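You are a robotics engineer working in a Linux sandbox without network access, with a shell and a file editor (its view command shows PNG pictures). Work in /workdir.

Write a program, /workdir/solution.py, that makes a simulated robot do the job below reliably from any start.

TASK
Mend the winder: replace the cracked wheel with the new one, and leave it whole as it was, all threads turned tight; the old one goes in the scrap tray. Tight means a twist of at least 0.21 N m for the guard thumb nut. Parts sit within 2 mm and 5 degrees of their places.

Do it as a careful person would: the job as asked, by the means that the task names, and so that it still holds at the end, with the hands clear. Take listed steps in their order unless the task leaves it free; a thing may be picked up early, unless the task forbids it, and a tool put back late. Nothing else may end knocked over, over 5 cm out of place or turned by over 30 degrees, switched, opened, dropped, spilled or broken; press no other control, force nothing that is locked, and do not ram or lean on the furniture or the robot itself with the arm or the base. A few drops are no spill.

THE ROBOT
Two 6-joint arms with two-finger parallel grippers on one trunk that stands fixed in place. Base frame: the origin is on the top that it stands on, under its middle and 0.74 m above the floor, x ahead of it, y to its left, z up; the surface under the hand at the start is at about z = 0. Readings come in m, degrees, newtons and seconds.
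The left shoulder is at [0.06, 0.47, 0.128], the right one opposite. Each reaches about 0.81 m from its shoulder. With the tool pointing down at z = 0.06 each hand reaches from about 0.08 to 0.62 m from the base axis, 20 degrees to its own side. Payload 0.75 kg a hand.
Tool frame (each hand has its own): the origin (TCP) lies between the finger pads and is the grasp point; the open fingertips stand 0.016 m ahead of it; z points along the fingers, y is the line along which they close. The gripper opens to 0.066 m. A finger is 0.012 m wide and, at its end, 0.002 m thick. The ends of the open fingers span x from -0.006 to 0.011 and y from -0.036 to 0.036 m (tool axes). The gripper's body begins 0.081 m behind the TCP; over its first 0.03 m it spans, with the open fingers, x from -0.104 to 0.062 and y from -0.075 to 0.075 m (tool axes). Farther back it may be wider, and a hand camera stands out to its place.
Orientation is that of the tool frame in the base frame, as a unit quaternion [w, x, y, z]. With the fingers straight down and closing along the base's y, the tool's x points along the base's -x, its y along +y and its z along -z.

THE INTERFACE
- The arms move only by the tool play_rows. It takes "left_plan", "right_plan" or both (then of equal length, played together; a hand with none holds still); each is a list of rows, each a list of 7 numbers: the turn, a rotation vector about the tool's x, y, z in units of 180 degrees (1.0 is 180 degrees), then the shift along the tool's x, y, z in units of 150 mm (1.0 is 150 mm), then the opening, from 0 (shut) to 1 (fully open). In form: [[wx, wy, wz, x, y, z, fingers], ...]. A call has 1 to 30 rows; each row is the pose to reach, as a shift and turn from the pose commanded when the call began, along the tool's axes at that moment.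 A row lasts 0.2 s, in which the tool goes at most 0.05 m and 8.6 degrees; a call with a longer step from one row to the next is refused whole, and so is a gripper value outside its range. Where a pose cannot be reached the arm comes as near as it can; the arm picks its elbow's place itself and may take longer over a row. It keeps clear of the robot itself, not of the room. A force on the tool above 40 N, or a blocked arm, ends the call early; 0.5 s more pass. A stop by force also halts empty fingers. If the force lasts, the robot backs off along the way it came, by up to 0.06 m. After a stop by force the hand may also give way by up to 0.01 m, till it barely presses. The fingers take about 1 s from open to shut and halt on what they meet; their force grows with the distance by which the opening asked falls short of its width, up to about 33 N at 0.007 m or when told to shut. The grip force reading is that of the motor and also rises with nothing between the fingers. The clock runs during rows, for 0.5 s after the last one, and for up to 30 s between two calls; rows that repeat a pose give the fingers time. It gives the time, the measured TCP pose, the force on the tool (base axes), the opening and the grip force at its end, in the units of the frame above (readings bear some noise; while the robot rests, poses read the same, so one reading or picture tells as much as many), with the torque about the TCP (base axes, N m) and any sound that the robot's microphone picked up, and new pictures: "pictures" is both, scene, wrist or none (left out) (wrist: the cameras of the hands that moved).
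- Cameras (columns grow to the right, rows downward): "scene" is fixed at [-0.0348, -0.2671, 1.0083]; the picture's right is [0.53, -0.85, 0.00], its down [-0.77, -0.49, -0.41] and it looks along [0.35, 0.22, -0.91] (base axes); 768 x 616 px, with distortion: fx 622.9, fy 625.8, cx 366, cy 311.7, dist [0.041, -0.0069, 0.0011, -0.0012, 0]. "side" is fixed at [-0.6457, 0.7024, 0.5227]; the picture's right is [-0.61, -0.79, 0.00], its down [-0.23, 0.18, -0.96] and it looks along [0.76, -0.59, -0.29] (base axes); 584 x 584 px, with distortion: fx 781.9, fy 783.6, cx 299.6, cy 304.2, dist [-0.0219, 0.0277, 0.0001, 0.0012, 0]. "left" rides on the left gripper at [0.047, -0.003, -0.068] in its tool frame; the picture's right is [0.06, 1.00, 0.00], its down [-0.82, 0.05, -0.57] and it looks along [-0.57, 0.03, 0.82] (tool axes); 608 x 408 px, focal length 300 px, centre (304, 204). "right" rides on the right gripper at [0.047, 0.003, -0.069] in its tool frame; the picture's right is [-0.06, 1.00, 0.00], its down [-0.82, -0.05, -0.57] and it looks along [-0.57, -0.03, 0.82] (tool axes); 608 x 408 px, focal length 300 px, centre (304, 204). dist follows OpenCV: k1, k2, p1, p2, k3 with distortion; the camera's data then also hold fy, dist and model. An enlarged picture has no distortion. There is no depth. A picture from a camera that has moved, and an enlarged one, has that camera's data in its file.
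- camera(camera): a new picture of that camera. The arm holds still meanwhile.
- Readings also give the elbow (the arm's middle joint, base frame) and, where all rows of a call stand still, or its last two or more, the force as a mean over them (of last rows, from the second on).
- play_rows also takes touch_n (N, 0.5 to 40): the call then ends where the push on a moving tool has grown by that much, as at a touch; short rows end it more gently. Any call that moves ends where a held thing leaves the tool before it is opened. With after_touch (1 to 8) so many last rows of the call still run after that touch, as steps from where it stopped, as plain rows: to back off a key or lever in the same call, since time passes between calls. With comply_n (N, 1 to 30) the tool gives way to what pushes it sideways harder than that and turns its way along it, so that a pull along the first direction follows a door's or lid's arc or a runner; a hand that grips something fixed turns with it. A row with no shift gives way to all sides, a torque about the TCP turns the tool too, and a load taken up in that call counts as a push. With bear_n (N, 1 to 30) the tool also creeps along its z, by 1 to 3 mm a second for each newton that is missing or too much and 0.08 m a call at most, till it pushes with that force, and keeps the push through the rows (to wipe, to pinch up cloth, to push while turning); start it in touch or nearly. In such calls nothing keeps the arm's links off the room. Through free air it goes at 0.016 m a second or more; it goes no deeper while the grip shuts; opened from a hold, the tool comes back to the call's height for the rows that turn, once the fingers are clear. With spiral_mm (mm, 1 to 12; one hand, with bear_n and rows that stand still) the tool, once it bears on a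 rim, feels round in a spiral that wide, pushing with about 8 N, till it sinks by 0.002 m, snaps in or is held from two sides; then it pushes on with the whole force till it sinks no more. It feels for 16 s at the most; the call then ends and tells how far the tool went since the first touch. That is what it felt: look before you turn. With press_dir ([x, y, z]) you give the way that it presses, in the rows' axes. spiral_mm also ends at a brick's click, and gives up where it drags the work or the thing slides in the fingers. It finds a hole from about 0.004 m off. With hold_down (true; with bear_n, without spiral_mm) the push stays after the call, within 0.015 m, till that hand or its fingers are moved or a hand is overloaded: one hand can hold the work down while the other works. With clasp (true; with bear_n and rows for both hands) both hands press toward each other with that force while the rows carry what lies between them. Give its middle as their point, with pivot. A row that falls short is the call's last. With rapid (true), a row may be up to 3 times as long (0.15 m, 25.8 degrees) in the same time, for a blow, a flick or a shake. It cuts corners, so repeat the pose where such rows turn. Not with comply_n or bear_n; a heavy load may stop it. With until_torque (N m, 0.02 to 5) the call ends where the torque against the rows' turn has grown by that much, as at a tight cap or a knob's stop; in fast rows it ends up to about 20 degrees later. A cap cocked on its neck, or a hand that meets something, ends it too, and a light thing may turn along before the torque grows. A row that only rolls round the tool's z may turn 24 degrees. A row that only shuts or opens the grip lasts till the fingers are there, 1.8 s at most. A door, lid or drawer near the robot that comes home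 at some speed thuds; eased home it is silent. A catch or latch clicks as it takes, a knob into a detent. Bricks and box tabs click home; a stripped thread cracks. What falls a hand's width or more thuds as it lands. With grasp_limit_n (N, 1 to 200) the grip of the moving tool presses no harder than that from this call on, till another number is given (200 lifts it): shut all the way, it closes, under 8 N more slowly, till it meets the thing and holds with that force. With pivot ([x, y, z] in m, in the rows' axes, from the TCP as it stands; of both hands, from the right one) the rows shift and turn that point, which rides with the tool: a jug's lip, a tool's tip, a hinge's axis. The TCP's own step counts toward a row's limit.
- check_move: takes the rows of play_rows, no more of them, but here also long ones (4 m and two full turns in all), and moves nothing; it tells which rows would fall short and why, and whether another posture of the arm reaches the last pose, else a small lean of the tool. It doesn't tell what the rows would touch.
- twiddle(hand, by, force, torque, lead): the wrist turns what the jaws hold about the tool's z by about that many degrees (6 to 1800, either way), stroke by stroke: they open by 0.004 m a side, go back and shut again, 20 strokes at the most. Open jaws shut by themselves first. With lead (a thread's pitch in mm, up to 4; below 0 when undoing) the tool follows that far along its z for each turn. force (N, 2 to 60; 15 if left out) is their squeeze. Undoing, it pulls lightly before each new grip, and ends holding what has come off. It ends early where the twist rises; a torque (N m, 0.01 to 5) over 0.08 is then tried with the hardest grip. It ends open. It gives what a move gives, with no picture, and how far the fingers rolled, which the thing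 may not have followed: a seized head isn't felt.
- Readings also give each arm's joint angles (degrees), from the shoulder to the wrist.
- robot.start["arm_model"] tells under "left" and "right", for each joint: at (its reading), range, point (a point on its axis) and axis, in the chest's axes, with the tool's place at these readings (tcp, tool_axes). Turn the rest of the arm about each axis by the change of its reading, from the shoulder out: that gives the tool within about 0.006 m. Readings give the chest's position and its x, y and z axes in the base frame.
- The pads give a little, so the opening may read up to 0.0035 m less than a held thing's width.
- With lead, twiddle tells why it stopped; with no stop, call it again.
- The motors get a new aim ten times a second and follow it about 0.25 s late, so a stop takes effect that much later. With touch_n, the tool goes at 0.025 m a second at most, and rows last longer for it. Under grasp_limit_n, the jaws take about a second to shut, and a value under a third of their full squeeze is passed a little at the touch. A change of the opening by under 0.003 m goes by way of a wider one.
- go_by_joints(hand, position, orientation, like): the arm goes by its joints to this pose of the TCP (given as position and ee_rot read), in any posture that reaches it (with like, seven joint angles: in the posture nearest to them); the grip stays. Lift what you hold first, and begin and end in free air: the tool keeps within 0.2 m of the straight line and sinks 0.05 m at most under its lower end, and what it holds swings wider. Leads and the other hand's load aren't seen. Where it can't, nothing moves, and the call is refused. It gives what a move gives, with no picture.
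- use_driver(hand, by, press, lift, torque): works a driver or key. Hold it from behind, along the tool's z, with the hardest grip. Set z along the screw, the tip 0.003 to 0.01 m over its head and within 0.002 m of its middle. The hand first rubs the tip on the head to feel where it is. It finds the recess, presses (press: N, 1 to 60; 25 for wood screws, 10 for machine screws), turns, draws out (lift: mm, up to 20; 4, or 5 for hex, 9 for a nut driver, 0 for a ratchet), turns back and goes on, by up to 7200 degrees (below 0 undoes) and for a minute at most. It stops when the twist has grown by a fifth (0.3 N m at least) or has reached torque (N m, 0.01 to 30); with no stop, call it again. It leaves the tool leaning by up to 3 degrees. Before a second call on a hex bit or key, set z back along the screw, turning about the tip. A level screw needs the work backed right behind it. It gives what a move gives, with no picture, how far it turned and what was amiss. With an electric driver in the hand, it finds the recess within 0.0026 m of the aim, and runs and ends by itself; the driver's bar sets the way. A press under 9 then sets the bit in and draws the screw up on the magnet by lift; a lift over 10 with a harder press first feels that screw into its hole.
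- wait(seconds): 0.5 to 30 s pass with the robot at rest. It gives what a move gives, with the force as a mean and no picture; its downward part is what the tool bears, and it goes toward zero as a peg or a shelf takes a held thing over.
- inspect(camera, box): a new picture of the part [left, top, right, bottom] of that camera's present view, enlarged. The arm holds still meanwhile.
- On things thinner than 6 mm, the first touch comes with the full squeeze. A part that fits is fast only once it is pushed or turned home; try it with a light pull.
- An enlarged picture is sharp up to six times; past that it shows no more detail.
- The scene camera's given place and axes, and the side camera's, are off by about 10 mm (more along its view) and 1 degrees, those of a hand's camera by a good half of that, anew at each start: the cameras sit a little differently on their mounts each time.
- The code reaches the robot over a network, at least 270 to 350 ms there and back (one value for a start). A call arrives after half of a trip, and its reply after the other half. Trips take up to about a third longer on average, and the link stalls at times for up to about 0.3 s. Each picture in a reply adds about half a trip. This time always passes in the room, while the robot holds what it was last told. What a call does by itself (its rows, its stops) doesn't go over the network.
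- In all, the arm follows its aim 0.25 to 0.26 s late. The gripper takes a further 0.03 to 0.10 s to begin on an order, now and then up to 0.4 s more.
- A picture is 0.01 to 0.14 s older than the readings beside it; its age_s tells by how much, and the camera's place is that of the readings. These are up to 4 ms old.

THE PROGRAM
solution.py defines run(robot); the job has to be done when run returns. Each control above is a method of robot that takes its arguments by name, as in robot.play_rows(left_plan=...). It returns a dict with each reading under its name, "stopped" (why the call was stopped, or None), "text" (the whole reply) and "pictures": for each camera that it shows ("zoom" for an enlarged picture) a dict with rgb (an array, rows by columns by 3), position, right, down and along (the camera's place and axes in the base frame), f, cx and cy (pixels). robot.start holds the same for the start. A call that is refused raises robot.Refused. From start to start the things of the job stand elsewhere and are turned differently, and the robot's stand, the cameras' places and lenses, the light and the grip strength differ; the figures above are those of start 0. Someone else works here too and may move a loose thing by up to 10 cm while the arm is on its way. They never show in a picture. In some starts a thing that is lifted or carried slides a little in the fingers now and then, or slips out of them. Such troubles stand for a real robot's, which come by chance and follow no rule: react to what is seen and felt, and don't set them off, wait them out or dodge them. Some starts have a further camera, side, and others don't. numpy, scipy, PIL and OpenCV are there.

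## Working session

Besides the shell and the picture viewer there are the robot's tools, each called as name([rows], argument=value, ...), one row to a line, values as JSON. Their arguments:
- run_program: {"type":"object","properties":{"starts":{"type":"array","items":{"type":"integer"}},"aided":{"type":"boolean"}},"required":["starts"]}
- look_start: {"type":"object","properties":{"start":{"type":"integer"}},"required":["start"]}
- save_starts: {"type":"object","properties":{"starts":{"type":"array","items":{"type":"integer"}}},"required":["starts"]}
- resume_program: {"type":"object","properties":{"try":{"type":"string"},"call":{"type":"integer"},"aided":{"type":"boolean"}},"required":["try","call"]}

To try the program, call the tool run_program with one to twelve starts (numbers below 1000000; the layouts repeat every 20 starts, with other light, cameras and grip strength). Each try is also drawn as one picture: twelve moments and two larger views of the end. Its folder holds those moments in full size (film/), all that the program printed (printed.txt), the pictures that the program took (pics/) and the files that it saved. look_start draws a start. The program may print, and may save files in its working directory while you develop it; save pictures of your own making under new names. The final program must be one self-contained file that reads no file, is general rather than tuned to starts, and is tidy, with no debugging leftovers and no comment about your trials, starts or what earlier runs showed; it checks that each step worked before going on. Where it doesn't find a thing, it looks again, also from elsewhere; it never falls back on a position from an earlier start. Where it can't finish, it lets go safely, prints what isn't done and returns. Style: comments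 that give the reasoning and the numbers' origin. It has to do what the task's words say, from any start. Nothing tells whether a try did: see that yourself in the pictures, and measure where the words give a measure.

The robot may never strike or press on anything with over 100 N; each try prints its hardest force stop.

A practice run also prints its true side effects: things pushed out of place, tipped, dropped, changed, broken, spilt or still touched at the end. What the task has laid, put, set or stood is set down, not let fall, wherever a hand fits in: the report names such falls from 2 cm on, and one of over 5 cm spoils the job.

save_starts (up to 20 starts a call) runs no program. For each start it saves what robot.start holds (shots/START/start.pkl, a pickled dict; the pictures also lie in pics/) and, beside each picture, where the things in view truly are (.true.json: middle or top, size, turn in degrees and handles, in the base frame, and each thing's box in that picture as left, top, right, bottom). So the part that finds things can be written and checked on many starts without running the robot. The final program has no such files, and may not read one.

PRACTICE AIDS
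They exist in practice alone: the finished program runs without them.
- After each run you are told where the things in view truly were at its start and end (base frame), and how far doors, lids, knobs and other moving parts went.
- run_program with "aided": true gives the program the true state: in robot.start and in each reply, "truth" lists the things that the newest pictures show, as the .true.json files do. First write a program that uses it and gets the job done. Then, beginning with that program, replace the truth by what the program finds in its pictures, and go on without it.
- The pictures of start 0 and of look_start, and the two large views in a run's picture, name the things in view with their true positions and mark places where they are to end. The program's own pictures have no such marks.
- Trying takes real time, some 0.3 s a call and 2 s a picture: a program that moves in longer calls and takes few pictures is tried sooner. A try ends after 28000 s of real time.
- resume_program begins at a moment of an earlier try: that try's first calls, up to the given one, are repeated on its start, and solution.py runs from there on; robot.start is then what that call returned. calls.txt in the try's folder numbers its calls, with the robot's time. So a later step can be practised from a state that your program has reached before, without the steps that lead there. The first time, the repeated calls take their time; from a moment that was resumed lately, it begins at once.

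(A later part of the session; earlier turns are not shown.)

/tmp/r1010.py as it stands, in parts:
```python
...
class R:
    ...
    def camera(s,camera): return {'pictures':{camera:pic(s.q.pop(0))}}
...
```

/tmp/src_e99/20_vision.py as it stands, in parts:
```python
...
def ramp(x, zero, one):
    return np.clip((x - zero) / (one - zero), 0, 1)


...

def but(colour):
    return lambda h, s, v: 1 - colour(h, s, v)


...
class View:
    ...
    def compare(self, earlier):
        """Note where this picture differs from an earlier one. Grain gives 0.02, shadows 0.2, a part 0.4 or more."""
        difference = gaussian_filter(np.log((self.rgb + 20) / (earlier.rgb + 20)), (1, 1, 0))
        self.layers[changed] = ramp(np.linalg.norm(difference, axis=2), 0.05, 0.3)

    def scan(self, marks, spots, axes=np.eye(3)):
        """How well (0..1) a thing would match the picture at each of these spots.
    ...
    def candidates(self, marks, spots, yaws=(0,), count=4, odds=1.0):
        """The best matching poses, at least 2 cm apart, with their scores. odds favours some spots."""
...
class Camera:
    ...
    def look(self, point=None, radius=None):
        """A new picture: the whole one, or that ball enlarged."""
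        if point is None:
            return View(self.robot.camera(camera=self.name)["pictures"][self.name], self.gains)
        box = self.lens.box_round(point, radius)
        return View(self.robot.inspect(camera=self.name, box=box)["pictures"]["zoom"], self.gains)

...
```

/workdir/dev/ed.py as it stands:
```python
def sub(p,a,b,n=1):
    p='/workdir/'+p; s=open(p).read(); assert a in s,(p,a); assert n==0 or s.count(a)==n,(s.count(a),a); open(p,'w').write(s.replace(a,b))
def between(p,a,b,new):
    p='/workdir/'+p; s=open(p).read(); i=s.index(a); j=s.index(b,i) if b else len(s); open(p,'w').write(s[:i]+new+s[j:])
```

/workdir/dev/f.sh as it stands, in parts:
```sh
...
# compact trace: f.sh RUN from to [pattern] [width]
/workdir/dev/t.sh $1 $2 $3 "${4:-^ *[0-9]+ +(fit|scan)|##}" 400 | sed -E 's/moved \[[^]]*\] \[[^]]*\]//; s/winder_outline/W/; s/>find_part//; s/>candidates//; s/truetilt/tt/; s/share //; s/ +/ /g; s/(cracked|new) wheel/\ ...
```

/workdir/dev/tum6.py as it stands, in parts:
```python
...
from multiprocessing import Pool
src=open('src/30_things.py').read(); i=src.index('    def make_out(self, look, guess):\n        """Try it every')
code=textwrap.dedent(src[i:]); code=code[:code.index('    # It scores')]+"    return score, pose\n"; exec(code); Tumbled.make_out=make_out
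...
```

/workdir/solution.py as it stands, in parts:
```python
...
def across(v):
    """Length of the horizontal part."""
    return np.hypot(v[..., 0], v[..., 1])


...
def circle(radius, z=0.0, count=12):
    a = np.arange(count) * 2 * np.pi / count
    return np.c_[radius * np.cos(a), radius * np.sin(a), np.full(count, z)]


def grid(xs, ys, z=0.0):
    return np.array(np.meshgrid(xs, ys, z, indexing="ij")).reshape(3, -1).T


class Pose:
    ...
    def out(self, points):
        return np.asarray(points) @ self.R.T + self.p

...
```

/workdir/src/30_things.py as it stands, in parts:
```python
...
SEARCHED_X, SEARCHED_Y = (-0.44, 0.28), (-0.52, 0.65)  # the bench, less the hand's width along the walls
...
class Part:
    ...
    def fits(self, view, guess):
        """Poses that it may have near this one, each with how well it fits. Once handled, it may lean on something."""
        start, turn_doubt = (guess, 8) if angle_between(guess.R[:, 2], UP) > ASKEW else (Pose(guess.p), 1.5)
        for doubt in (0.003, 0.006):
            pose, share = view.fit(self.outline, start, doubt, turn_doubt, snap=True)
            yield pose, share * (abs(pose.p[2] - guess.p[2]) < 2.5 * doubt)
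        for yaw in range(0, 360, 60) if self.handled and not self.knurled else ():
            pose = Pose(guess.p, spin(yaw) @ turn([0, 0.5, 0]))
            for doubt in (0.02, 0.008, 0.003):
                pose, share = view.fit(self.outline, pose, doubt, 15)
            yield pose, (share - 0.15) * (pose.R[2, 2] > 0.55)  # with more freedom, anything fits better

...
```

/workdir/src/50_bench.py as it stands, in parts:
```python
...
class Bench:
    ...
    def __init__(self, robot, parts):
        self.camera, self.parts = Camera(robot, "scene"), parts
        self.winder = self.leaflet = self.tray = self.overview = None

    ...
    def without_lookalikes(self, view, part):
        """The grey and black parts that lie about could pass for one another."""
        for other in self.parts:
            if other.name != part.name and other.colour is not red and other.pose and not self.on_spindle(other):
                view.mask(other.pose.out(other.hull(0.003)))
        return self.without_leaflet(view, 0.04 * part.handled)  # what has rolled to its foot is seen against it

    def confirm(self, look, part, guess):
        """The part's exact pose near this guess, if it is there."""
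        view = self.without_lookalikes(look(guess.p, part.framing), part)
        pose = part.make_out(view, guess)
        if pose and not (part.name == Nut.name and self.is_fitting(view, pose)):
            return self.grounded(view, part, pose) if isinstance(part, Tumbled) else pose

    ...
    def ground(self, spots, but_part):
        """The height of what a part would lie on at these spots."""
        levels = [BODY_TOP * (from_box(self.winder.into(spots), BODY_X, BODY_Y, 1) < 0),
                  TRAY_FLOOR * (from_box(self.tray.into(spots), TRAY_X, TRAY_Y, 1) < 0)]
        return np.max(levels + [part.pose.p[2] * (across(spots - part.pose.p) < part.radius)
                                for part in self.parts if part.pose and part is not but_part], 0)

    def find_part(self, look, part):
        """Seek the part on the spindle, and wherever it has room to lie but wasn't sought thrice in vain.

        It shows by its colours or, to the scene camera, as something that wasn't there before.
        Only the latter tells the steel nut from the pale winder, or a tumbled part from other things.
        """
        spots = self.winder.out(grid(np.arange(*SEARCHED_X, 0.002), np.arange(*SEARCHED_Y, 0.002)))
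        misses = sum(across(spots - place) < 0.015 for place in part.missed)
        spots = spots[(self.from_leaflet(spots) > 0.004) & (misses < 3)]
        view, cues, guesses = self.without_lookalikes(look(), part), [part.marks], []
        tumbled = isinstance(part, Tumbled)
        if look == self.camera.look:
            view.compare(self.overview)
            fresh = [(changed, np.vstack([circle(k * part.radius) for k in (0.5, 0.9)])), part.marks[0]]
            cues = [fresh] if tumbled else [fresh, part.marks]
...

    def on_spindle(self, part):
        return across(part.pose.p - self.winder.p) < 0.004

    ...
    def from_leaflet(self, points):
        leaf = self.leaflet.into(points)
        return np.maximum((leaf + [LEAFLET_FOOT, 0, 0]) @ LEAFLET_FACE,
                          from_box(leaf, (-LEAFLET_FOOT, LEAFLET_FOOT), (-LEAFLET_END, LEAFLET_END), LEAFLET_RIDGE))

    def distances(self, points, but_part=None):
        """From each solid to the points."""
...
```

```bash
cd /workdir && sed -n 1,330p src/60_job.py
```

```text
# ---------------------------------------------------------------- the job

HOVER = 0.05       # above a grasp: the part is in full view, and the fingers clear the spindle
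CEILING = 0.35     # higher up, the wrist can't bend far enough to point the fingers down
SIGHT_YAW = -30    # to the winder: the camera sees three of its edges and the spool, and the fingers miss the pin
TRIES = 20         # at one thing, before giving up: enough for each arm to come at it in several ways
TIGHT = 0.21       # N m, as asked
TIGHTEN_TO = 0.33  # half as much again, as the twist is only reckoned from the motor's torque
# A bore finds the spindle's chamfered tip from 2 mm off. If it doesn't, the aim is varied by as
# much: first along the camera's line of sight (the tool's x), which the camera judges worst.
AIMS = 0.002 * np.array([(0, 0, 0), (1, 0, 0), (-1, 0, 0), (0, 1, 0), (0, -1, 0), (1.5, 1, 0), (1.5, -1, 0),
                         (-1.5, 1, 0), (-1.5, -1, 0)])


class Job:
    def __init__(self, robot):
        self.arms = [Arm(robot, "left"), Arm(robot, "right")]
        self.arm = None  # the one at work
        self.upset = False  # whether something has gone wrong since a part was last fitted
        self.approaches = 0  # how often a part has been gone for since one was last lifted
        self.nut, self.guard = Nut(), Guard()
        self.old, self.new = Wheel("cracked wheel", old_tyre), Wheel("new wheel", new_tyre)
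        self.bench = Bench(robot, [self.nut, self.guard, self.old, self.new])

    # -- getting about

    def home(self, arm):
        """High over the arm's own side of the bench, out of the scene camera's way."""
        return pointing_down((0.27, 0.45 * np.sign(arm.shoulder[1]), 0.31), 0)

    def over_spindle(self, height):
        return at_height(self.bench.winder.p, height)

    def body(self):
        """Points on the hand and on what it holds."""
        arm = self.arm
        points = hand_points(arm.opening)
        return np.vstack([points, arm.held.out(arm.load.hull(0))]) if arm.load else points

    def travel(self, goal):
        """Go up, across and down, by the shortest way that leaves room."""
        arm, bench, start, body = self.arm, self.bench, self.arm.tool, self.body()
        aside = unit(np.cross(UP, goal.p - start.p))
        ways = []
        for lift in (0, 0.03, 0.06, 0.1):
            height = max(start.p[2], goal.p[2]) + lift
            for rise, fall in np.minimum([(height, height), (start.p[2] + lift, goal.p[2] + lift)], CEILING):
                up, over = Pose(at_height(start.p, rise), start.R), Pose(at_height(goal.p, fall), goal.R)
                level = arm.line(up, over, 0.015, 7)
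                for bow in (0, -0.05, 0.05, -0.12, 0.12):
                    bowed = [pose.shifted(aside * bow * np.sin(np.pi * (k + 1) / len(level)))
                             for k, pose in enumerate(level)]
                    way = arm.line(start, up, 0.015) + bowed + arm.line(over, goal, 0.015)
                    length = np.linalg.norm(np.diff([pose.p for pose in way], axis=0), axis=1).sum()
                    ways.append((length, way))
        queue = sorted((length, False, k) for k, (length, _) in enumerate(ways))
        while queue:  # a way costs at least its length, so only the short ones need rating
            cost, rated, k = queue.pop(0)
            way = [arm.within_reach(pose) for pose in ways[k][1]]
            if not rated:
                cost += 0.3 * (bench.crowding(way, body) + bench.near_wall([arm.elbow(pose) for pose in way])).sum()
                queue = sorted(queue + [(cost, True, k)])
            elif not any(arm.blocked(arm.route(*way))):
                return arm.go(*way)
        raise OutOfReach(f"there is no way for the {arm.side} arm")

    def rise(self, height):
        """Straight up, till the TCP is about that high. Going up, it trails its aim by 0.01 m."""
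        arm = self.arm
        for _ in range(3):
            if arm.tool.p[2] < height - 0.006:
                arm.go(Pose(at_height(arm.tool.p, height + 0.01), arm.tool.R), step=0.012)

    def park(self):
        if self.arm:
            self.travel(self.home(self.arm))
            self.arm = None

    def take_over(self, arm):
        if arm is not self.arm:
            self.park()
            self.arm = arm
        if not arm.calibrated:
            self.get_bearings()

    def get_bearings(self):
        """Measure where the arm's camera sits and by how much its readings are off."""
        arm, bench, winder = self.arm, self.bench, self.bench.winder
        arm.open(0.05)  # the fingers read true once they have moved
        arm.open(FULL_OPENING)
        yaw, spots = bearing(winder.R[:, 0]), patch(winder.p, 0.2, 0.008)
        for swung, height in ((0, 0.19), (-40, 0.17), (40, 0.17), (-80, 0.2), (80, 0.2), (0, 0.23)):
            place = winder.out([0, 0.02, height]) - spin(yaw + swung) @ [0.025, 0, 0]
            self.travel(pointing_down(place, yaw + swung))
            arm.camera.balance(bench.without_leaflet(arm.look()), spots[bench.distances(spots).min(0) > 0.02])
            correction = (arm.calibrated or arm.calibrate()) and bench.correction(self.view_past_parts())
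            if correction:
                return arm.correct(correction @ arm.tool)
        raise Trouble(f"the {arm.side} hand's camera doesn't make out the winder")

    def view_past_parts(self):
        arm = self.arm
        view = arm.look()
        for part in self.bench.parts:
            pose = arm.tool @ arm.held if part is arm.load else part.pose
            if pose:
                view.mask(pose.out(part.hull()))
        return view

    def sight(self):
        """Measure the tool's true pose anew, against the winder."""
        arm, winder = self.arm, self.bench.winder
        view = self.view_past_parts()
        # A lug can pass for the body's end; a freer fit gets past that, but is less exact where little shows.
        firm, free = (view.fit(winder_outline, winder, 0.002 * doubt, doubt) for doubt in (1, 3))
        found, share = free if free[1] > firm[1] + 0.1 or firm[1] <= 0.55 else firm
        if share > 0.55:
            arm.correct(winder @ found.inverse() @ arm.tool)

    def rated(self, part, p, poses_at):
        """The tool's poses for the part at p, at every yaw, each with a cost for lack of room and for the turn."""
        arm, winder = self.arm, self.bench.winder
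        at_spindle = across(p - winder.p) < 0.01
        liked = bearing(winder.R[:, 0]) + SIGHT_YAW if at_spindle else arm.heading(p) + arm.roll(arm.tool)
        sight_line = np.linspace(arm.mount.p, [part.radius, 0, 0.005], 12)
        points = np.vstack([hand_points(part.opening), sight_line])
        for swung in range(-180, 180, 10):
            tool = poses_at(liked + swung)
            crowding = self.bench.crowding([tool.shifted(UP * z) for z in (0, 0.025, HOVER)], points, part).max()
            yield crowding + abs(swung) / (200 if at_spindle else 1000), tool

    def tool_to_put(self, part, p, worst=np.inf):
        """The tool's best pose to put the held part's frame at p."""
        level = part.level(self.arm.held).inverse()
        return self.best_of(self.rated(part, p, lambda yaw: Pose(p, spin(yaw)) @ level), worst)

    def tool_to_grasp(self, part):
        """The tool's best pose to grasp the part. It leans to get at it beside something, or to turn it over."""
        p, options = part.pose.p, []

        def tool_at(yaw):  # it leans about the middle of the pads, 0.006 m below the part's frame
            tool = self.arm.within_reach(pointing_down(p + UP * (part.bite + 0.02), yaw, lean))
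            return Pose(p - UP * 0.006 - tool.R[:, 2] * (part.bite + 0.006), tool.R)

        for lean in [0] if self.bench.on_spindle(part) else np.linspace(0, LEANS[0], 5):
            off = abs(lean - LEANS[0] * part.upside_down)  # any other lean may call for a second grip
            options += [(cost + part.wrench(tool.R[:, 1]) + min(off, 0.5 + off / 100) + self.arm.snagged(tool), tool)
                        for cost, tool in self.rated(part, p, tool_at)]
        return self.best_of(options, 6 + min(len(self.arm.snags), 2))  # a snag mustn't rule out the only way

    def best_of(self, options, worst):
        """Of these costs and poses, the cheapest pose that the arm can take."""
        arm = self.arm
        options = sorted(((cost + arm.strain(tool), tool) for cost, tool in options), key=lambda option: option[0])
        for cost, tool in options:
            low = tool.shifted(-UP * 0.008)  # the aim leads the tool
            if cost < min(options[0][0] + 1, worst) and not arm.blocked(arm.route(tool.shifted(UP * HOVER), low))[-1]:
                return tool
        raise OutOfReach(f"there is no room for the {arm.side} hand")

    # -- finding things

    def lookouts(self):
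        """Ways to look for something: with the hands out of the way, and then with each hand's camera."""
        self.park()
        yield self.bench.camera.look
        for arm in self.arms:
            if self.bench.overview:  # the bench is known, so the arm can get its bearings first
                self.take_over(arm)
                self.park()
            self.arm = arm
            for y in (0.28, 0.08):
                place = np.array([0.26, y * np.sign(arm.shoulder[1]), 0.33])  # above the leaflet's ridge
                for roll in (0, 120, -120):
                    arm.go(pointing_down(place, arm.heading(place) + roll))
                    yield arm.look
            arm.go(self.home(arm))
            self.arm = None

    def search(self, name, find):
        for look in self.lookouts():
            found = find(look)
            if found:
                return found
        raise Trouble(f"{name} can't be found")

    def survey(self):
        """Take both hands out of the scene camera's way, and see what stands where."""
        bench = self.bench
        for arm in self.arms:
            # The hands start just in front of the leaflet's ridge: back off from it first.
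            back = arm.tool.p + [-0.06, 0.1 * (self.home(arm).p[1] - arm.tool.p[1]), 0]
            arm.go(Pose(at_height(back, max(back[2], 0.29)), arm.tool.R), self.home(arm))
        bench.camera.balance(bench.camera.look(), patch((0.25, 0), 0.25, 0.01))
        self.search("the winder, the tray or the leaflet", lambda look: bench.take_stock(look()))
        stack = (self.old, self.guard, self.nut)
        for part in stack:
            part.pose = Pose(self.over_spindle(part.seated_top))
        self.park()
        bench.remember(stack)
        self.new.pose = bench.find_part(bench.camera.look, self.new)

    def see(self, part, within):
        """Look at the part from where the hand is. Tells whether it lies where it was thought to."""
        bench, expected = self.bench, part.pose
        if expected.p[2] > BODY_TOP:
            self.sight()
        found = bench.confirm(self.arm.look, part, expected)
        if not found and not isinstance(part, Tumbled):
            found = bench.find_part(self.arm.look, part)
        part.pose = found or expected
        return found and np.linalg.norm(found.p - expected.p) < within

    def lies_flat(self, part, least):
        """Look whether a part that seems to have tumbled lies flat after all, as a half hidden one may."""
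        guess = Pose(part.tumbled.pose.p + UP * part.height / 2)
        view = self.arm.look(guess.p, part.framing)
        pose, share = view.fit(part.outline, guess, 0.006, 1.5, snap=True)
        if share > least and part.recognise(view, pose):
            part.pose, part.tumbled.pose = pose, None
        return part.pose

    # -- handling parts

    def working_point(self, p):
        """Where the TCP must be able to point straight down, to work at p."""
        return at_height(p, 0.115 if across(p - self.bench.winder.p) < 0.01 else 0.05)

    def arm_for(self, *places):
        """The arm that reaches all these places best; failing that, the first of them. After two snags they swap."""
        def rank(arm):
            slacks = [arm.slack(pointing_down(self.working_point(p), 0)) for p in places]
            reaches = [arm.reaches(self.working_point(p)) for p in places]
            ease = min(slacks) + 0.02 * (arm is self.arm) if all(reaches) else slacks[0]
            return reaches[0], -(len(arm.snags) // 2), all(reaches), ease
        return max(self.arms, key=rank)

    def locate(self, part):
        """The part as it lies, sought if need be. Once it has been handled, it may have tumbled."""
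        def find(look):
            for shape in (part, part.tumbled) if part.handled else (part,):
                shape.pose = self.bench.find_part(look, shape)
                if shape.pose:
                    return shape
        return part if part.pose else part.tumbled if part.tumbled.pose else self.search(f"the {part.name}", find)

    def pick(self, part, target):
        """Lift the part, flat or tumbled, with the arm that suits the target."""
        while self.approaches < TRIES:
            self.approaches += 1
            shape = self.locate(part)
            self.take_over(self.arm_for(shape.pose.p, target))
            if self.approaches % 4 == 0:  # an arm that keeps missing may be wrong about where it is
                self.get_bearings()
            arm, expected = self.arm, shape.pose
            arm.open(FULL_OPENING)
            self.travel(self.tool_to_grasp(shape).shifted(UP * HOVER))
            there = self.see(shape, 0.012)
            unseen = shape.pose is expected
            if shape is not part and self.lies_flat(part, part.shares[0] if unseen else SURE):
                continue
            if there:
                if self.unscrew() if shape is self.nut and self.bench.on_spindle(shape) else self.grasp(shape):
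                    return self.lift(shape)
                self.back_off(shape.pose.p[2] + HOVER)
            elif unseen:
                shape.forget()
        raise Trouble(f"the {part.name} can't be grasped")

    def grasp(self, part):
        """Lower the open fingers round the part, with a look before they pass its top and one at the end."""
        arm = self.arm
        arm.open(part.opening)
        grasp = self.tool_to_grasp(part)
        if angle_between(grasp.R[:, 0], arm.tool.R[:, 0]) > 15:
            self.travel(grasp.shifted(UP * HOVER))
        for above, within in ((0.018, 0.007), (0.0, 0.005)):
            goal = grasp.shifted(UP * above)
            arm.centre(goal, 0.002)
            arm.lower(goal)
            expected = part.pose.p
            if not self.see(part, within):
                return False
            grasp = grasp.shifted(part.pose.p - expected)
        arm.settle(grasp)
        return arm.tool.p[2] < grasp.p[2] + 0.004 and arm.shut_on(part)

    def lift(self, part):
        """Take the gripped part clear of where it lay; first away from another one, which it would drag along."""
        arm, lay = self.arm, part.pose.p
        clear = SPINDLE_TIP + 0.012 if self.bench.on_spindle(part) else lay[2] + 0.015
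        arm.load, part.pose, part.missed, self.approaches = part, None, [], 0
        for each in self.arms:
            each.snags.clear()
        for other in self.bench.parts:
            if other.pose and other.radius < across(lay - other.pose.p) < other.radius + part.radius + 0.003:
                arm.centre(arm.tool.shifted(0.006 * unit(at_height(lay - other.pose.p, 0))), 0.002)
        try:
            self.rise(arm.tool.p[2] + clear - (arm.tool @ arm.held).out(part.hull(0))[:, 2].min())
        except Mishap:
            if arm.load:  # what doesn't come is let go, not forced
                arm.open(part.opening)
            raise

    def back_off(self, height):
        """Let go of anything but the load, and rise."""
        arm = self.arm
        arm.snags.append(arm.tool)
        if not arm.load:
            arm.open(min(max(arm.opening, 0.03) + 0.008, FULL_OPENING))
        self.rise(height)
        # Where the hand has given way, so has its aim; in free air, they lie close together.
        arm.aim = Pose(arm.read.p + np.clip(arm.aim.p - arm.read.p, -0.008, 0.008), arm.aim.R)

    def measure_load(self):
        """See how the part sits in the fingers, where it may have slid and tilted."""
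        arm, part = self.arm, self.arm.load
        view = arm.look(arm.tool.out(arm.held.p), 1.7 * part.radius)
        view.pose = arm.mount
        for doubt in (1, 1.6):
            shift = np.array([0.005, 0.0025, 0.005]) * doubt  # the pads keep it from shifting along their closing line
            held, share = view.fit(part.outline, arm.held, shift, (5 * doubt, 5 * doubt, 0.1), snap=True)
            if share > 0.55:
                arm.held = held
                return

    def put_down(self, part, p):
        """Set the held part down with its foot at p. Tells whether it met the ground there and was let go."""
        arm = self.arm
```

```bash
cd /workdir && sed -n 330,600p src/60_job.py
```

```text
        arm = self.arm
        height = -part.level(arm.held).into(arm.held.out(part.hull(0)))[:, 2].min()
        goal = self.tool_to_put(part, p + UP * height, worst=1)
        self.travel(goal.shifted(UP * 0.035))
        arm.lower(goal.shifted(UP * 0.012))
        early = arm.sink(goal.p[2], 4)
        if early < 0.01:
            arm.open(part.opening)
        else:  # it has slid unseen; or something lies there, and the next try will put this right again
            arm.held = arm.held.shifted(-UP * early @ arm.tool.R)
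        self.rise(goal.p[2] + HOVER)
        return not arm.load

    def put_down_nearby(self, part, arms):
        for spot in islice(self.bench.free_spots(part, arms), 12):
            with suppress(OutOfReach):
                if self.put_down(part, spot):
                    part.rests.append(spot)
                    return
        raise Trouble(f"the {part.name} can't be set down")

    def set_aside(self, part, arms=None):
        self.measure_load()
        self.put_down_nearby(part, arms or [self.arm])
        return self.see(part, 0.15) and not self.bench.on_spindle(part)

    def turn_up(self, part):
        """Set a part down with its top face as nearly up as may be: from upside down on its rim, from there flat."""
        arm = self.arm
        if arm.load is part:
            arm.load, part.upside_down = part.tumbled, False
            arm.held = arm.held @ Pose(-UP * part.height / 2, FINGERS_DOWN)
        self.put_down_nearby(part.tumbled, [arm])
        part.tumbled.topple()

    def scrap(self, part):
        """Set the held part down in the tray, which may have been moved since it was last seen."""
        bench, expected = self.bench, self.bench.tray.p
        # The camera sees past the held part only on its own side of the fingers.
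        tool = self.tool_to_put(part, expected + UP * 0.02)
        self.travel(Pose(at_height(expected + 0.025 * tool.R[:, 0], 0.125), tool.R))
        tray = bench.find_tray(self.view_past_parts()) or bench.find_tray(bench.camera.look())
        if not tray:
            self.set_aside(part)
            bench.tray = self.search("the tray", lambda look: bench.find_tray(look()))
            return False
        bench.tray = tray
        self.measure_load()
        if across(tray.p - expected) > 0.02 or not self.put_down(part, tray.p + UP * TRAY_FLOOR):
            return False
        return self.see(part, 0.03) and bench.in_tray(part)

    def guard_in_place(self):
        """Past the held nut, only part of the guard shows, which places it to 0.006 m."""
        self.sight()
        seen = self.bench.confirm(self.arm.look, self.guard, self.guard.pose)
        return seen and np.linalg.norm(seen.p - self.guard.pose.p) < 0.008

    def slip_on(self, part, top):
        """Put the held part over the spindle and down, till its top face is at that height. Tells whether it went."""
        arm, place, travel = self.arm, self.over_spindle(top), SPINDLE_TIP + part.bore - top
        self.measure_load()
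        self.travel(self.tool_to_put(part, place).shifted(UP * (travel + part.height - part.bore + 0.018)))
        if part is self.nut and self.upset and not self.guard_in_place():
            self.set_aside(part)
            self.bring(self.guard, self.spindle, self.fit_on)
            return False
        for aim in AIMS:
            for above in (0.012, 0.005):
                self.sight()
                self.measure_load()
                seated = self.tool_to_put(part, place)
                entry = seated.shifted(UP * (travel + above))
                arm.centre(entry, 0.003)
                arm.lower(entry)
            arm.centre(entry.shifted(entry.R @ aim), 0.0006)
            left, before = arm.sink(seated.p[2], 6), np.inf
            while 0.003 < left < before - 0.005:  # it rests on the tip, or it binds
                arm.wiggle()
                left, before = arm.sink(seated.p[2], 10), left
            if left <= 0.003:
                arm.open(part.opening)
                part.pose = Pose(place)
                return True
            self.rise(entry.p[2] + 0.01)
        self.set_aside(part)  # for a new grip
        return False

    def fit_on(self, part):
        if not self.slip_on(part, part.seated_top):
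            return False
        self.arm.draw_up(Pose(self.over_spindle(part.seated_top + 0.016), self.arm.tool.R))  # the fingertips' length
        self.rise(part.seated_top + HOVER - 0.02)
        self.upset = False
        return self.see(part, 0.002)

    def bring(self, part, target, put):
        """Carry the part to target(), where put(part) lays it and tells whether it is right."""
        for _ in range(TRIES):
            try:
                if not (self.arm and self.arm.load):
                    if part is self.old and self.bench.in_tray(self.locate(part)):
                        return  # it has slipped into the tray, or was not seen there at once
                    self.pick(part, target())
                arm = self.arm
                leaning = angle_between(arm.held.R[:, 2], -UP) > ASKEW
                if arm.load is not part or part.upside_down and leaning:
                    self.turn_up(part)
                elif self.arm_for(target(), arm.tool.p) is not arm and not arm.reaches(self.working_point(target())):
                    self.set_aside(part, self.arms)  # for the other arm to take
                elif part.upside_down or leaning:
                    self.set_aside(part)  # for a better grip
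                elif put(part):
                    return
            except Mishap as mishap:
                print(f"{mishap}; trying again")
                self.upset = True
                part.tumbled.forget()  # it may have rolled, or have been something else
                self.back_off(np.clip(self.arm.tool.p[2] + 0.02, 0.08, 0.16))
        raise Trouble(f"the {part.name} doesn't get to its place")

    # -- the nut

    def thread_left(self):
        return self.nut.pose.p[2] - self.nut.seated_top

    def grip_nut(self, roll):
        """Let go of the nut, roll the wrist to that angle, see where the nut is and take a new grip."""
        arm, nut = self.arm, self.nut
        arm.open(nut.opening - 0.003)
        arm.twist(roll - arm.roll(arm.read))
        nut.pose = self.bench.confirm(arm.look, nut, nut.pose) or nut.pose
        arm.settle(Pose(nut.pose.p + UP * nut.bite, upright(arm.tool.R)))
        if not arm.shut_on(nut):
            raise Mishap("the fingers missed the nut")

    def turn_nut(self, degrees, **options):
        """One stroke, in which the hand follows the thread. Tells whether the nut ran freely."""
        arm, nut = self.arm, self.nut
        before = arm.roll(arm.read)
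        rise = np.clip(PITCH * degrees / 360, -max(self.thread_left(), 0), max(THREAD_TRAVEL - self.thread_left(), 0))
        free = arm.twist(degrees, rise, **options)
        nut.pose = nut.pose.shifted(UP * rise * (arm.roll(arm.read) - before) / degrees)
        return free

    def comes_off(self):
        """Whether a light pull lifts the gripped nut."""
        arm = self.arm
        before = arm.tool.p[2]
        arm.shift(UP * 0.022, step=0.004, touch_n=12)
        return arm.tool.p[2] > before + 0.004

    def unscrew(self):
        arm = self.arm
        self.grip_nut(arm.roll(arm.read))
        first, last = arm.roll_range()
        for _ in range(30):
            self.grip_nut(first)
            near_end = self.nut.upside_down or self.thread_left() > THREAD_TRAVEL - 0.002
            self.turn_nut(last - first)
            if near_end and self.comes_off():
                return True
        raise Trouble("the nut doesn't come off")

    def screw_on(self, nut):
        arm = self.arm
        if not self.slip_on(nut, nut.seated_top + THREAD_TRAVEL):
            return False
        last, first = arm.roll_range()
        for stroke in range(30):
            self.grip_nut(first)
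            if stroke < 3 and self.thread_left() < 0.003 and self.comes_off():
                nut.upside_down = True  # only then does it slide down past the thread
                self.lift(nut)
                return False
            if self.thread_left() > THREAD_TRAVEL - 0.0005:
                arm.shift(-UP * 0.002)  # a light push lets the thread catch
            if self.turn_nut(last - first, until_torque=0.14) and arm.moment < 0.14:
                continue
            if self.thread_left() > 0.003:  # it binds before it is home: never force a thread
                self.turn_nut(first - arm.roll(arm.read))
            elif self.tighten(first, last):
                self.rise(nut.seated_top + HOVER)
                return True
        raise Trouble("the nut doesn't get tight")

    def tighten(self, first, last):
        """Turn the seated nut on in small steps. Tells whether it then bears the twist asked for, with a margin."""
        arm, nut = self.arm, self.nut
        # The wrist's own friction is read with open fingers, in the same way of turning.
        arm.open(nut.opening - 0.003)
        arm.twist(min(first, last + 230) - arm.roll(arm.read))
        friction = []
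        for _ in range(3):
            arm.twist(-5, rest=3)
            friction.append(arm.moment)
        self.grip_nut(arm.roll(arm.read))
        twists, borne = [0.0], 0.0
        while arm.roll(arm.aim) > last + 5 and borne < TIGHTEN_TO:
            arm.twist(-5, rest=3)
            twists.append(arm.moment - np.mean(friction))
            borne = max(borne, np.mean(twists[-2:]), twists[-1] - 0.06)  # a single reading may be that far off
        arm.open(nut.opening)
        print(f"the nut bears {borne:.2f} N m")
        return borne > 1.25 * TIGHT

    # -- all of it

    def check(self):
        """With the hands away, see that the cracked wheel is still in the tray, and put it back if it isn't."""
        bench, old = self.bench, self.old
        for look in self.lookouts():  # the robot's mast may hide it from the scene camera
            bench.tray = bench.find_tray(look()) or bench.tray
            old.pose = bench.find_part(look, old)
            if old.pose:
                break
        self.bring(old, self.tray, self.scrap)

    def spindle(self):
        return self.bench.winder.p

    def tray(self):
        return self.bench.tray.p

    def steps(self):
        return [("see what stands where", self.survey),
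                ("unscrew the thumb nut", lambda: self.bring(self.nut, self.spindle, self.set_aside)),
                ("take off the guard", lambda: self.bring(self.guard, self.spindle, self.set_aside)),
                ("put the cracked wheel in the tray", lambda: self.bring(self.old, self.tray, self.scrap)),
                ("fit the new wheel", lambda: self.bring(self.new, self.spindle, self.fit_on)),
                ("fit the guard", lambda: self.bring(self.guard, self.spindle, self.fit_on)),
                ("screw the nut on tight", lambda: self.bring(self.nut, self.spindle, self.screw_on)),
                ("look it all over", self.check)]

    def withdraw(self):
        """Set down what is still held, let go and take the hand away."""
        arm = self.arm
        if arm:
            if arm.load:
                self.put_down_nearby(arm.load, [arm])
            self.back_off(0.14)
            self.park()


def run(robot):
    job = Job(robot)
    steps = job.steps()
    try:
        while steps:
            steps[0][1]()
            print("done:", steps.pop(0)[0])
    except (Trouble, robot.Refused) as trouble:
        print(f"stopped, as {trouble}. Not done:", "; ".join(name for name, _ in steps))
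    try:
        job.withdraw()
    except (Trouble, robot.Refused) as trouble:
        print(f"the hand can't withdraw, as {trouble}")
```

```bash
cd /workdir && cp -r src /tmp/src_e100 && cat > /tmp/e101.py <<'EOF'
import sys; sys.path.insert(0,'/workdir/dev')
from ed import *
sub('src/30_things.py','''            yield pose, (share - 0.15) * (pose.R[2, 2] > 0.55)  # with more freedom, anything fits better''',
'''            yield pose, (share - 0.33) * (pose.R[2, 2] > 0.55)  # with that much freedom, other things give 0.75''')
between('src/50_bench.py','''        spots = self.winder.out(grid(np.arange(*SEARCHED_X''','''    def on_spindle''','''        def misses(p):
            return sum(across(p - place) < 0.015 for place in part.missed)

        spots = self.winder.out(grid(np.arange(*SEARCHED_X, 0.002), np.arange(*SEARCHED_Y, 0.002)))
        spots = spots[(self.from_leaflet(spots) > 0.004) & (misses(spots) < 3)]
        spots[:, 2] = self.ground(spots, part) + part.height
        view, cues, guesses = self.without_lookalikes(look(), part), [part.marks], []
        tumbled, inside = isinstance(part, Tumbled), np.vstack([circle(k * part.radius) for k in (0.5, 0.9)])
        if look == self.camera.look:
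            view.compare(self.overview)
            self.latest, fresh = view, [(changed, inside), part.marks[0]]
            cues = [fresh] if tumbled else [fresh, part.marks]
        elif tumbled:  # other things stand farther out, and the leaflet's foot is as pale as steel
            spots = spots[(across(spots - self.winder.p) < 0.3) & (self.from_leaflet(spots) > 0.04)]
            # Nor is it where the scene camera, with the black robot not in its way, shows nothing new.
            spots = spots[self.latest.scan([(as_before, inside), (but(black), inside)], spots) < 0.8]
        if not tumbled:
            perches = self.winder.out(part.perches())
            odds = 1 - 10 * across(perches - self.winder.p)
            guesses = [guess for guess, _ in view.candidates(part.marks, perches, count=1, odds=odds)]
        odds = 1 / (1 + 1.5 * across(spots - self.winder.p))
        for marks in cues:
            guesses += [guess for guess, _ in view.candidates(marks, spots, count=20, odds=odds)
                        if self.distances(guess.p, part).min() > 0.002][:4]
        for guess in guesses:
            pose = self.confirm(look, part, guess)
            if pose and misses(pose.p) < 5:
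                return pose

''')
sub('src/50_bench.py','self.winder = self.leaflet = self.tray = self.overview = None','self.winder = self.leaflet = self.tray = None\n        self.overview = self.latest = None  # the scene camera\'s view before the work, and at the last search')
sub('src/20_vision.py','''def but(colour):''','''def as_before(h, s, v):
    return np.ones_like(v)


def but(colour):''')
sub('src/20_vision.py','''        self.layers[changed] = ramp(np.linalg.norm(difference, axis=2), 0.05, 0.3)
''','''        self.layers[changed] = ramp(np.linalg.norm(difference, axis=2), 0.05, 0.3)
        self.layers[as_before] = 1 - self.layers[changed]
''')
EOF
python3 /tmp/e101.py && dev/build.sh && awk 'length>120' solution.py; python3 keep/unused.py; cat dev/drop2.py; cat dev/drop3.py; cat dev/hooks.py
```

```text
[]
leaflet_outline 483 {'eye'}
recognise 567 {'view', 'pose'}
outline 582 {'eye'}

# practice only: drop the nut on purpose again and again, to try the recovery
RNG=np.random.default_rng(int(time.time()*1e6)%2**31); ROUNDS=4
def tell(tag,part):
    JOB.bench.camera.look(); t=SPY.truth.get(TRUE[part.name]); c=mm(np.array(t['centre'])-SPY.spindle).round().astype(int)
    say('##',tag,c,t['tilt']); return '%s %s t%d%s'%(tag,c,t['tilt'],'' if t['n']>=SPY.n else ' stale')
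def right_way_up(part):
    JOB.measure_load(); part.upside_down=SPY.truth.get(TRUE[part.name])['tilt']>90; LAID.append('U' if part.upside_down else 'ok'); return not part.upside_down
def drops(self):
    part=self.nut; self.survey(); self.bring(part,self.spindle,right_way_up)
    for k in range(ROUNDS):
        arm=self.arm; a=RNG.uniform(0,360); r=RNG.choice([RNG.uniform(0,0.02),RNG.uniform(0.02,0.05)]); n0=SPY.n; LAID.clear()
        p=self.over_spindle(RNG.uniform(0.125,0.14))+spin(a)@[r,0,0]
        if not arm.reaches(self.working_point(self.spindle())): p[1]+=0.08*np.sign(arm.shoulder[1])
        self.upset=True
        with suppress(Mishap):
            self.travel(Pose(p,self.tool_to_put(part,self.over_spindle(0.11)).R)); arm.load=None
            arm.grip=(2*part.radius+0.004)/FULL_OPENING; arm.shift(spin(a)@[0.006,0,0],step=0.004)
        arm.open(FULL_OPENING); SPY.wait(seconds=2)
        line=tell('fell',part)
        if SPY.truth[TRUE[part.name]]['centre'][2]<-0.05: _print(line); return
        try: self.bring(part,self.spindle,right_way_up if k<ROUNDS-1 else self.screw_on)
        except Trouble as e: _print(line,*LAID,'FAILED',n0); raise
        _print(line,*LAID,n0,'+%d'%(SPY.n-n0))
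LAID=[]
def turn_up(self,part,_l=Job.turn_up):
    _l(self,part); LAID.append(tell('laid',part).split()[-1])
Job.turn_up=turn_up
Job.steps=lambda self:[('drops',lambda: drops(self))]

# practice only: let the guard and the wheels fall in the middle of real carries
RNG=np.random.default_rng(int(time.time()*1e6)%2**31); QUOTA={'guard':3,'cracked wheel':1,'new wheel':2,'thumb nut':0}; FELL=[]; LEFT={}
def tell(part):
    for cam in ('scene',JOB.arm.side):
        SPY.camera(camera=cam); t=SPY.truth.get(TRUE[part.name])
        if t['n']>=SPY.n: break
    c=mm(np.array(t['centre'])-SPY.spindle).round().astype(int); say('## fell',part.name,c,t['tilt'],t['yaw'])
    return '%d %s %s t%d%s'%(SPY.n,part.name.split()[0],c,t['tilt'],'' if t['n']>=SPY.n else ' stale')
def play(self,aims,_p=Arm.play,**o):
    part=self.load; w=where()
    if part and type(part) is not Tumbled and QUOTA[part.name] and len(aims)>2 and not o and (w.endswith('rise>go') or w.endswith('travel>go')):
        left=LEFT.setdefault(part.name,int(RNG.integers(4,26)))
        if left<len(aims) or left<40 and 'slip_on' in w and RNG.random()<0.5:
            k=min(left,len(aims)-1); del LEFT[part.name]; QUOTA[part.name]-=1; self.load=None
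            if k>1: _p(self,aims[:k-1])
            self.grip=min((2*part.radius+0.005)/FULL_OPENING,1); _p(self,aims[max(k-1,0):k+2]); SPY.wait(seconds=1.5)
            _print(tell(part)); raise Mishap('dropped')
        LEFT[part.name]=max(left-len(aims),1)
    return _p(self,aims,**o)
Arm.play=play
_pr=print
def print(*a,**k):
    if str(a[0]).startswith('dropped'): return say('##',*a)
    _pr(*a,**k)
_steps=Job.steps
Job.steps=lambda self:_steps(self)[:-2]


# ======================= development hooks =======================
import pickle, time, glob, traceback, sys
np.set_printoptions(precision=4, suppress=True, linewidth=220)
LOG=[]; TRACE=open('trace.txt','w'); FITS=[]
def mm(v): return np.round(np.asarray(v)*1000,1)
def say(*a): print(*a,file=TRACE,flush=True)
_print=print
def print(*a,**k):
    if 'file' in k: return _print(*a,**k)
    say('##',*a)
    if not str(a[0]).startswith('done') and a[0]!=LAST[0]: _print(*a)
    LAST[0]=a[0]
LAST=[None]
def pack(r):
    r=dict(r); r['pictures']={k:{**{a:b for a,b in p.items() if a!='rgb'},'png':cv2.imencode('.png',p['rgb'])[1]} for k,p in (r.get('pictures') or {}).items()}
    return r
def unpack(r):
    r=dict(r); r['pictures']={k:{**p,'rgb':cv2.imdecode(p['png'],1)} for k,p in r['pictures'].items()}
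    return r
def where():
    names=[f.name for f in traceback.extract_stack() if f.name not in ('<module>','<lambda>','run','_run','call','where','wrapped','play','<listcomp>','fit') and f.filename==__file__]
    return '>'.join(names[-3:])
class Spy:
    def __init__(s,robot):
        s._r=robot; s.start=robot.start; s.Refused=robot.Refused; s.n=0; s.truth={}; s.queue=[]
        if REPLAY:
            old=pickle.load(open(glob.glob('/workdir/runs/%s*/log.pkl'%REPLAY[0])[0],'rb'))
            s.start=unpack(old[0]['r']); s.queue=old[1:REPLAY[1]+1]
        LOG.append(dict(n=0,call='start',r=pack(s.start))); s.keep(s.start)
    def keep(s,r):
        for t in r.get('truth') or []:
            if 'centre' in t: s.truth[t['name']]={**t,'n':s.n}
    def __getattr__(s,name):
        def call(**kw):
            if s.queue:
                l=s.queue.pop(0); assert l['call']==name,('replay differs',l['n'],l['call'],name); r=unpack(l['r'])
            else: r=getattr(s._r,name)(**kw)
            s.n+=1; s.keep(r); LOG.append(dict(n=s.n,call=name,kw=kw,r=pack(r),where=where()))
            if name=='play_rows':
                a=[a for a in JOB.arms if a.side+'_plan' in kw][0]; sd=a.side; W=JOB.bench.winder
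                p=np.array(r[sd+'_position'])+a.shift_error-(W.p if W else 0)
                more=[l for l in r['text'].split('\n') if l and not l.startswith(('left_','right_','left joints','right joints','chest','time','stopped'))]
                say('%4d %s %5.0f %s'%(s.n,sd[0],r['time'],where()),len(kw[sd+'_plan']),'p',*mm(p),'lag',*mm(a.aim.p-a.read.p).round().astype(int),'F',*r[sd+'_force'],'M',r[sd+'_moment'][2],'o',round(r[sd+'_opening']*1000,1),(r['stopped'] or '')[:150],*more)
            if name=='check_move' and 'short' in r['text']: say('%4d    check %s'%(s.n,where()),re.sub(r'(\d+, )+',lambda m:m[0].split()[0]+'..',r['text'])[:140])
            return r
        return call
TRUE={'thumb nut':'guard thumb nut','guard':'wheel guard','cracked wheel':'cracked wheel','new wheel':'new wheel'}
def truth_of(part):
    t=SPY.truth.get(TRUE[part.name]); 
    if not t or t['n']<SPY.n-1 or SPY.spindle is None: return None
    return np.array(t['centre'])+UP*part.height/2-SPY.spindle, t.get('tilt')
_fit=View.fit
def fit(self,outline,guess,sd,td,snap=False):
    pose,share=_fit(self,outline,guess,sd,td,snap)
    part=[p for p in JOB.bench.parts if p.outline==outline]; kind=part[0].name if part else outline.__name__; more=''
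    if part and JOB.bench.winder:
        inhand=where().endswith('measure_load'); P=JOB.arm.tool@pose if inhand else pose; t=truth_of(part[0])
        more='at %s tilt %.1f'%(mm(P.p-JOB.bench.winder.p),angle_between(P.R[:,2],UP))+(' ERR %s truetilt %s'%(mm(P.p-JOB.bench.winder.p-t[0]),t[1]) if t else '')+(' held %s'%mm(pose.p) if inhand else '')
    say('%4d    fit %s %s share %.2f moved %s %s'%(SPY.n,where(),kind,share,mm(pose.p-guess.p),np.round(np.degrees(rotvec_of(pose.R@guess.R.T)),1)),more)
    FITS.append(dict(n=SPY.n,kind=kind,where=where(),cam=(self.pose.p,self.pose.R),guess=(guess.p,guess.R),got=(pose.p,pose.R),share=share,sd=sd,td=td,snap=snap,mask=cv2.imencode('.png',self.masked)[1],truth=part and truth_of(part[0]),W=JOB.bench.winder and (JOB.bench.winder.p,JOB.bench.winder.R),tool=JOB.arm and (JOB.arm.tool.p,JOB.arm.tool.R),opening=JOB.arm and JOB.arm.opening))
    return pose,share
View.fit=fit
_mo=Tumbled.make_out
def make_out(self,v,guess):
    pose=_mo(self,v,guess); t=SPY.truth.get(TRUE[self.name]); P=pose or guess
    true=t and np.array(t['centre'])-SPY.spindle+JOB.bench.winder.p
    say('%4d    fit %s tumbled %s'%(SPY.n,where(),self.name),'%.2f'%v.agreement(self.outline,pose)[0] if pose else 'none','at',mm(P.p-JOB.bench.winder.p).round(),'t%.0f y%.0f'%(angle_between(P.R[:,2],UP),bearing(P.R[:,2])%180),*(('ERR',mm(P.p-true).round(),'true',t['tilt'],(t['yaw']+90)%180) if t else ()))
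    FITS.append(dict(n=SPY.n,kind='tumbled '+self.name,where=where(),cam=(v.pose.p,v.pose.R),guess=(guess.p,guess.R),got=(P.p,P.R),share=float(bool(pose)),mask=cv2.imencode('.png',v.masked)[1],truth=t and (true,t['tilt'],t['yaw']),W=(JOB.bench.winder.p,JOB.bench.winder.R)))
    return pose
Tumbled.make_out=make_out
_cand=View.candidates
def candidates(self,*a,**k):
    c=_cand(self,*a,**k); say('%4d    scan %s'%(SPY.n,where()),[round(float(s),2) for _,s in c][:6]); return c
View.candidates=candidates
_init=Job.__init__
def init(self,robot):
    global JOB; JOB=self; _init(self,robot)
Job.__init__=init
_run=run
def run(robot):
    global SPY
    SPY=Spy(robot); g=SPY.truth.get('wheel guard'); SPY.spindle=at_height(g['centre'],0) if g else None; t=time.time()
    try: _run(SPY)
    except Exception: _print(traceback.format_exc()[-900:]); say(traceback.format_exc())
    finally:
        pickle.dump(LOG,open('log.pkl','wb')); pickle.dump(FITS,open('fits.pkl','wb')); _print('real s',round(time.time()-t))
```

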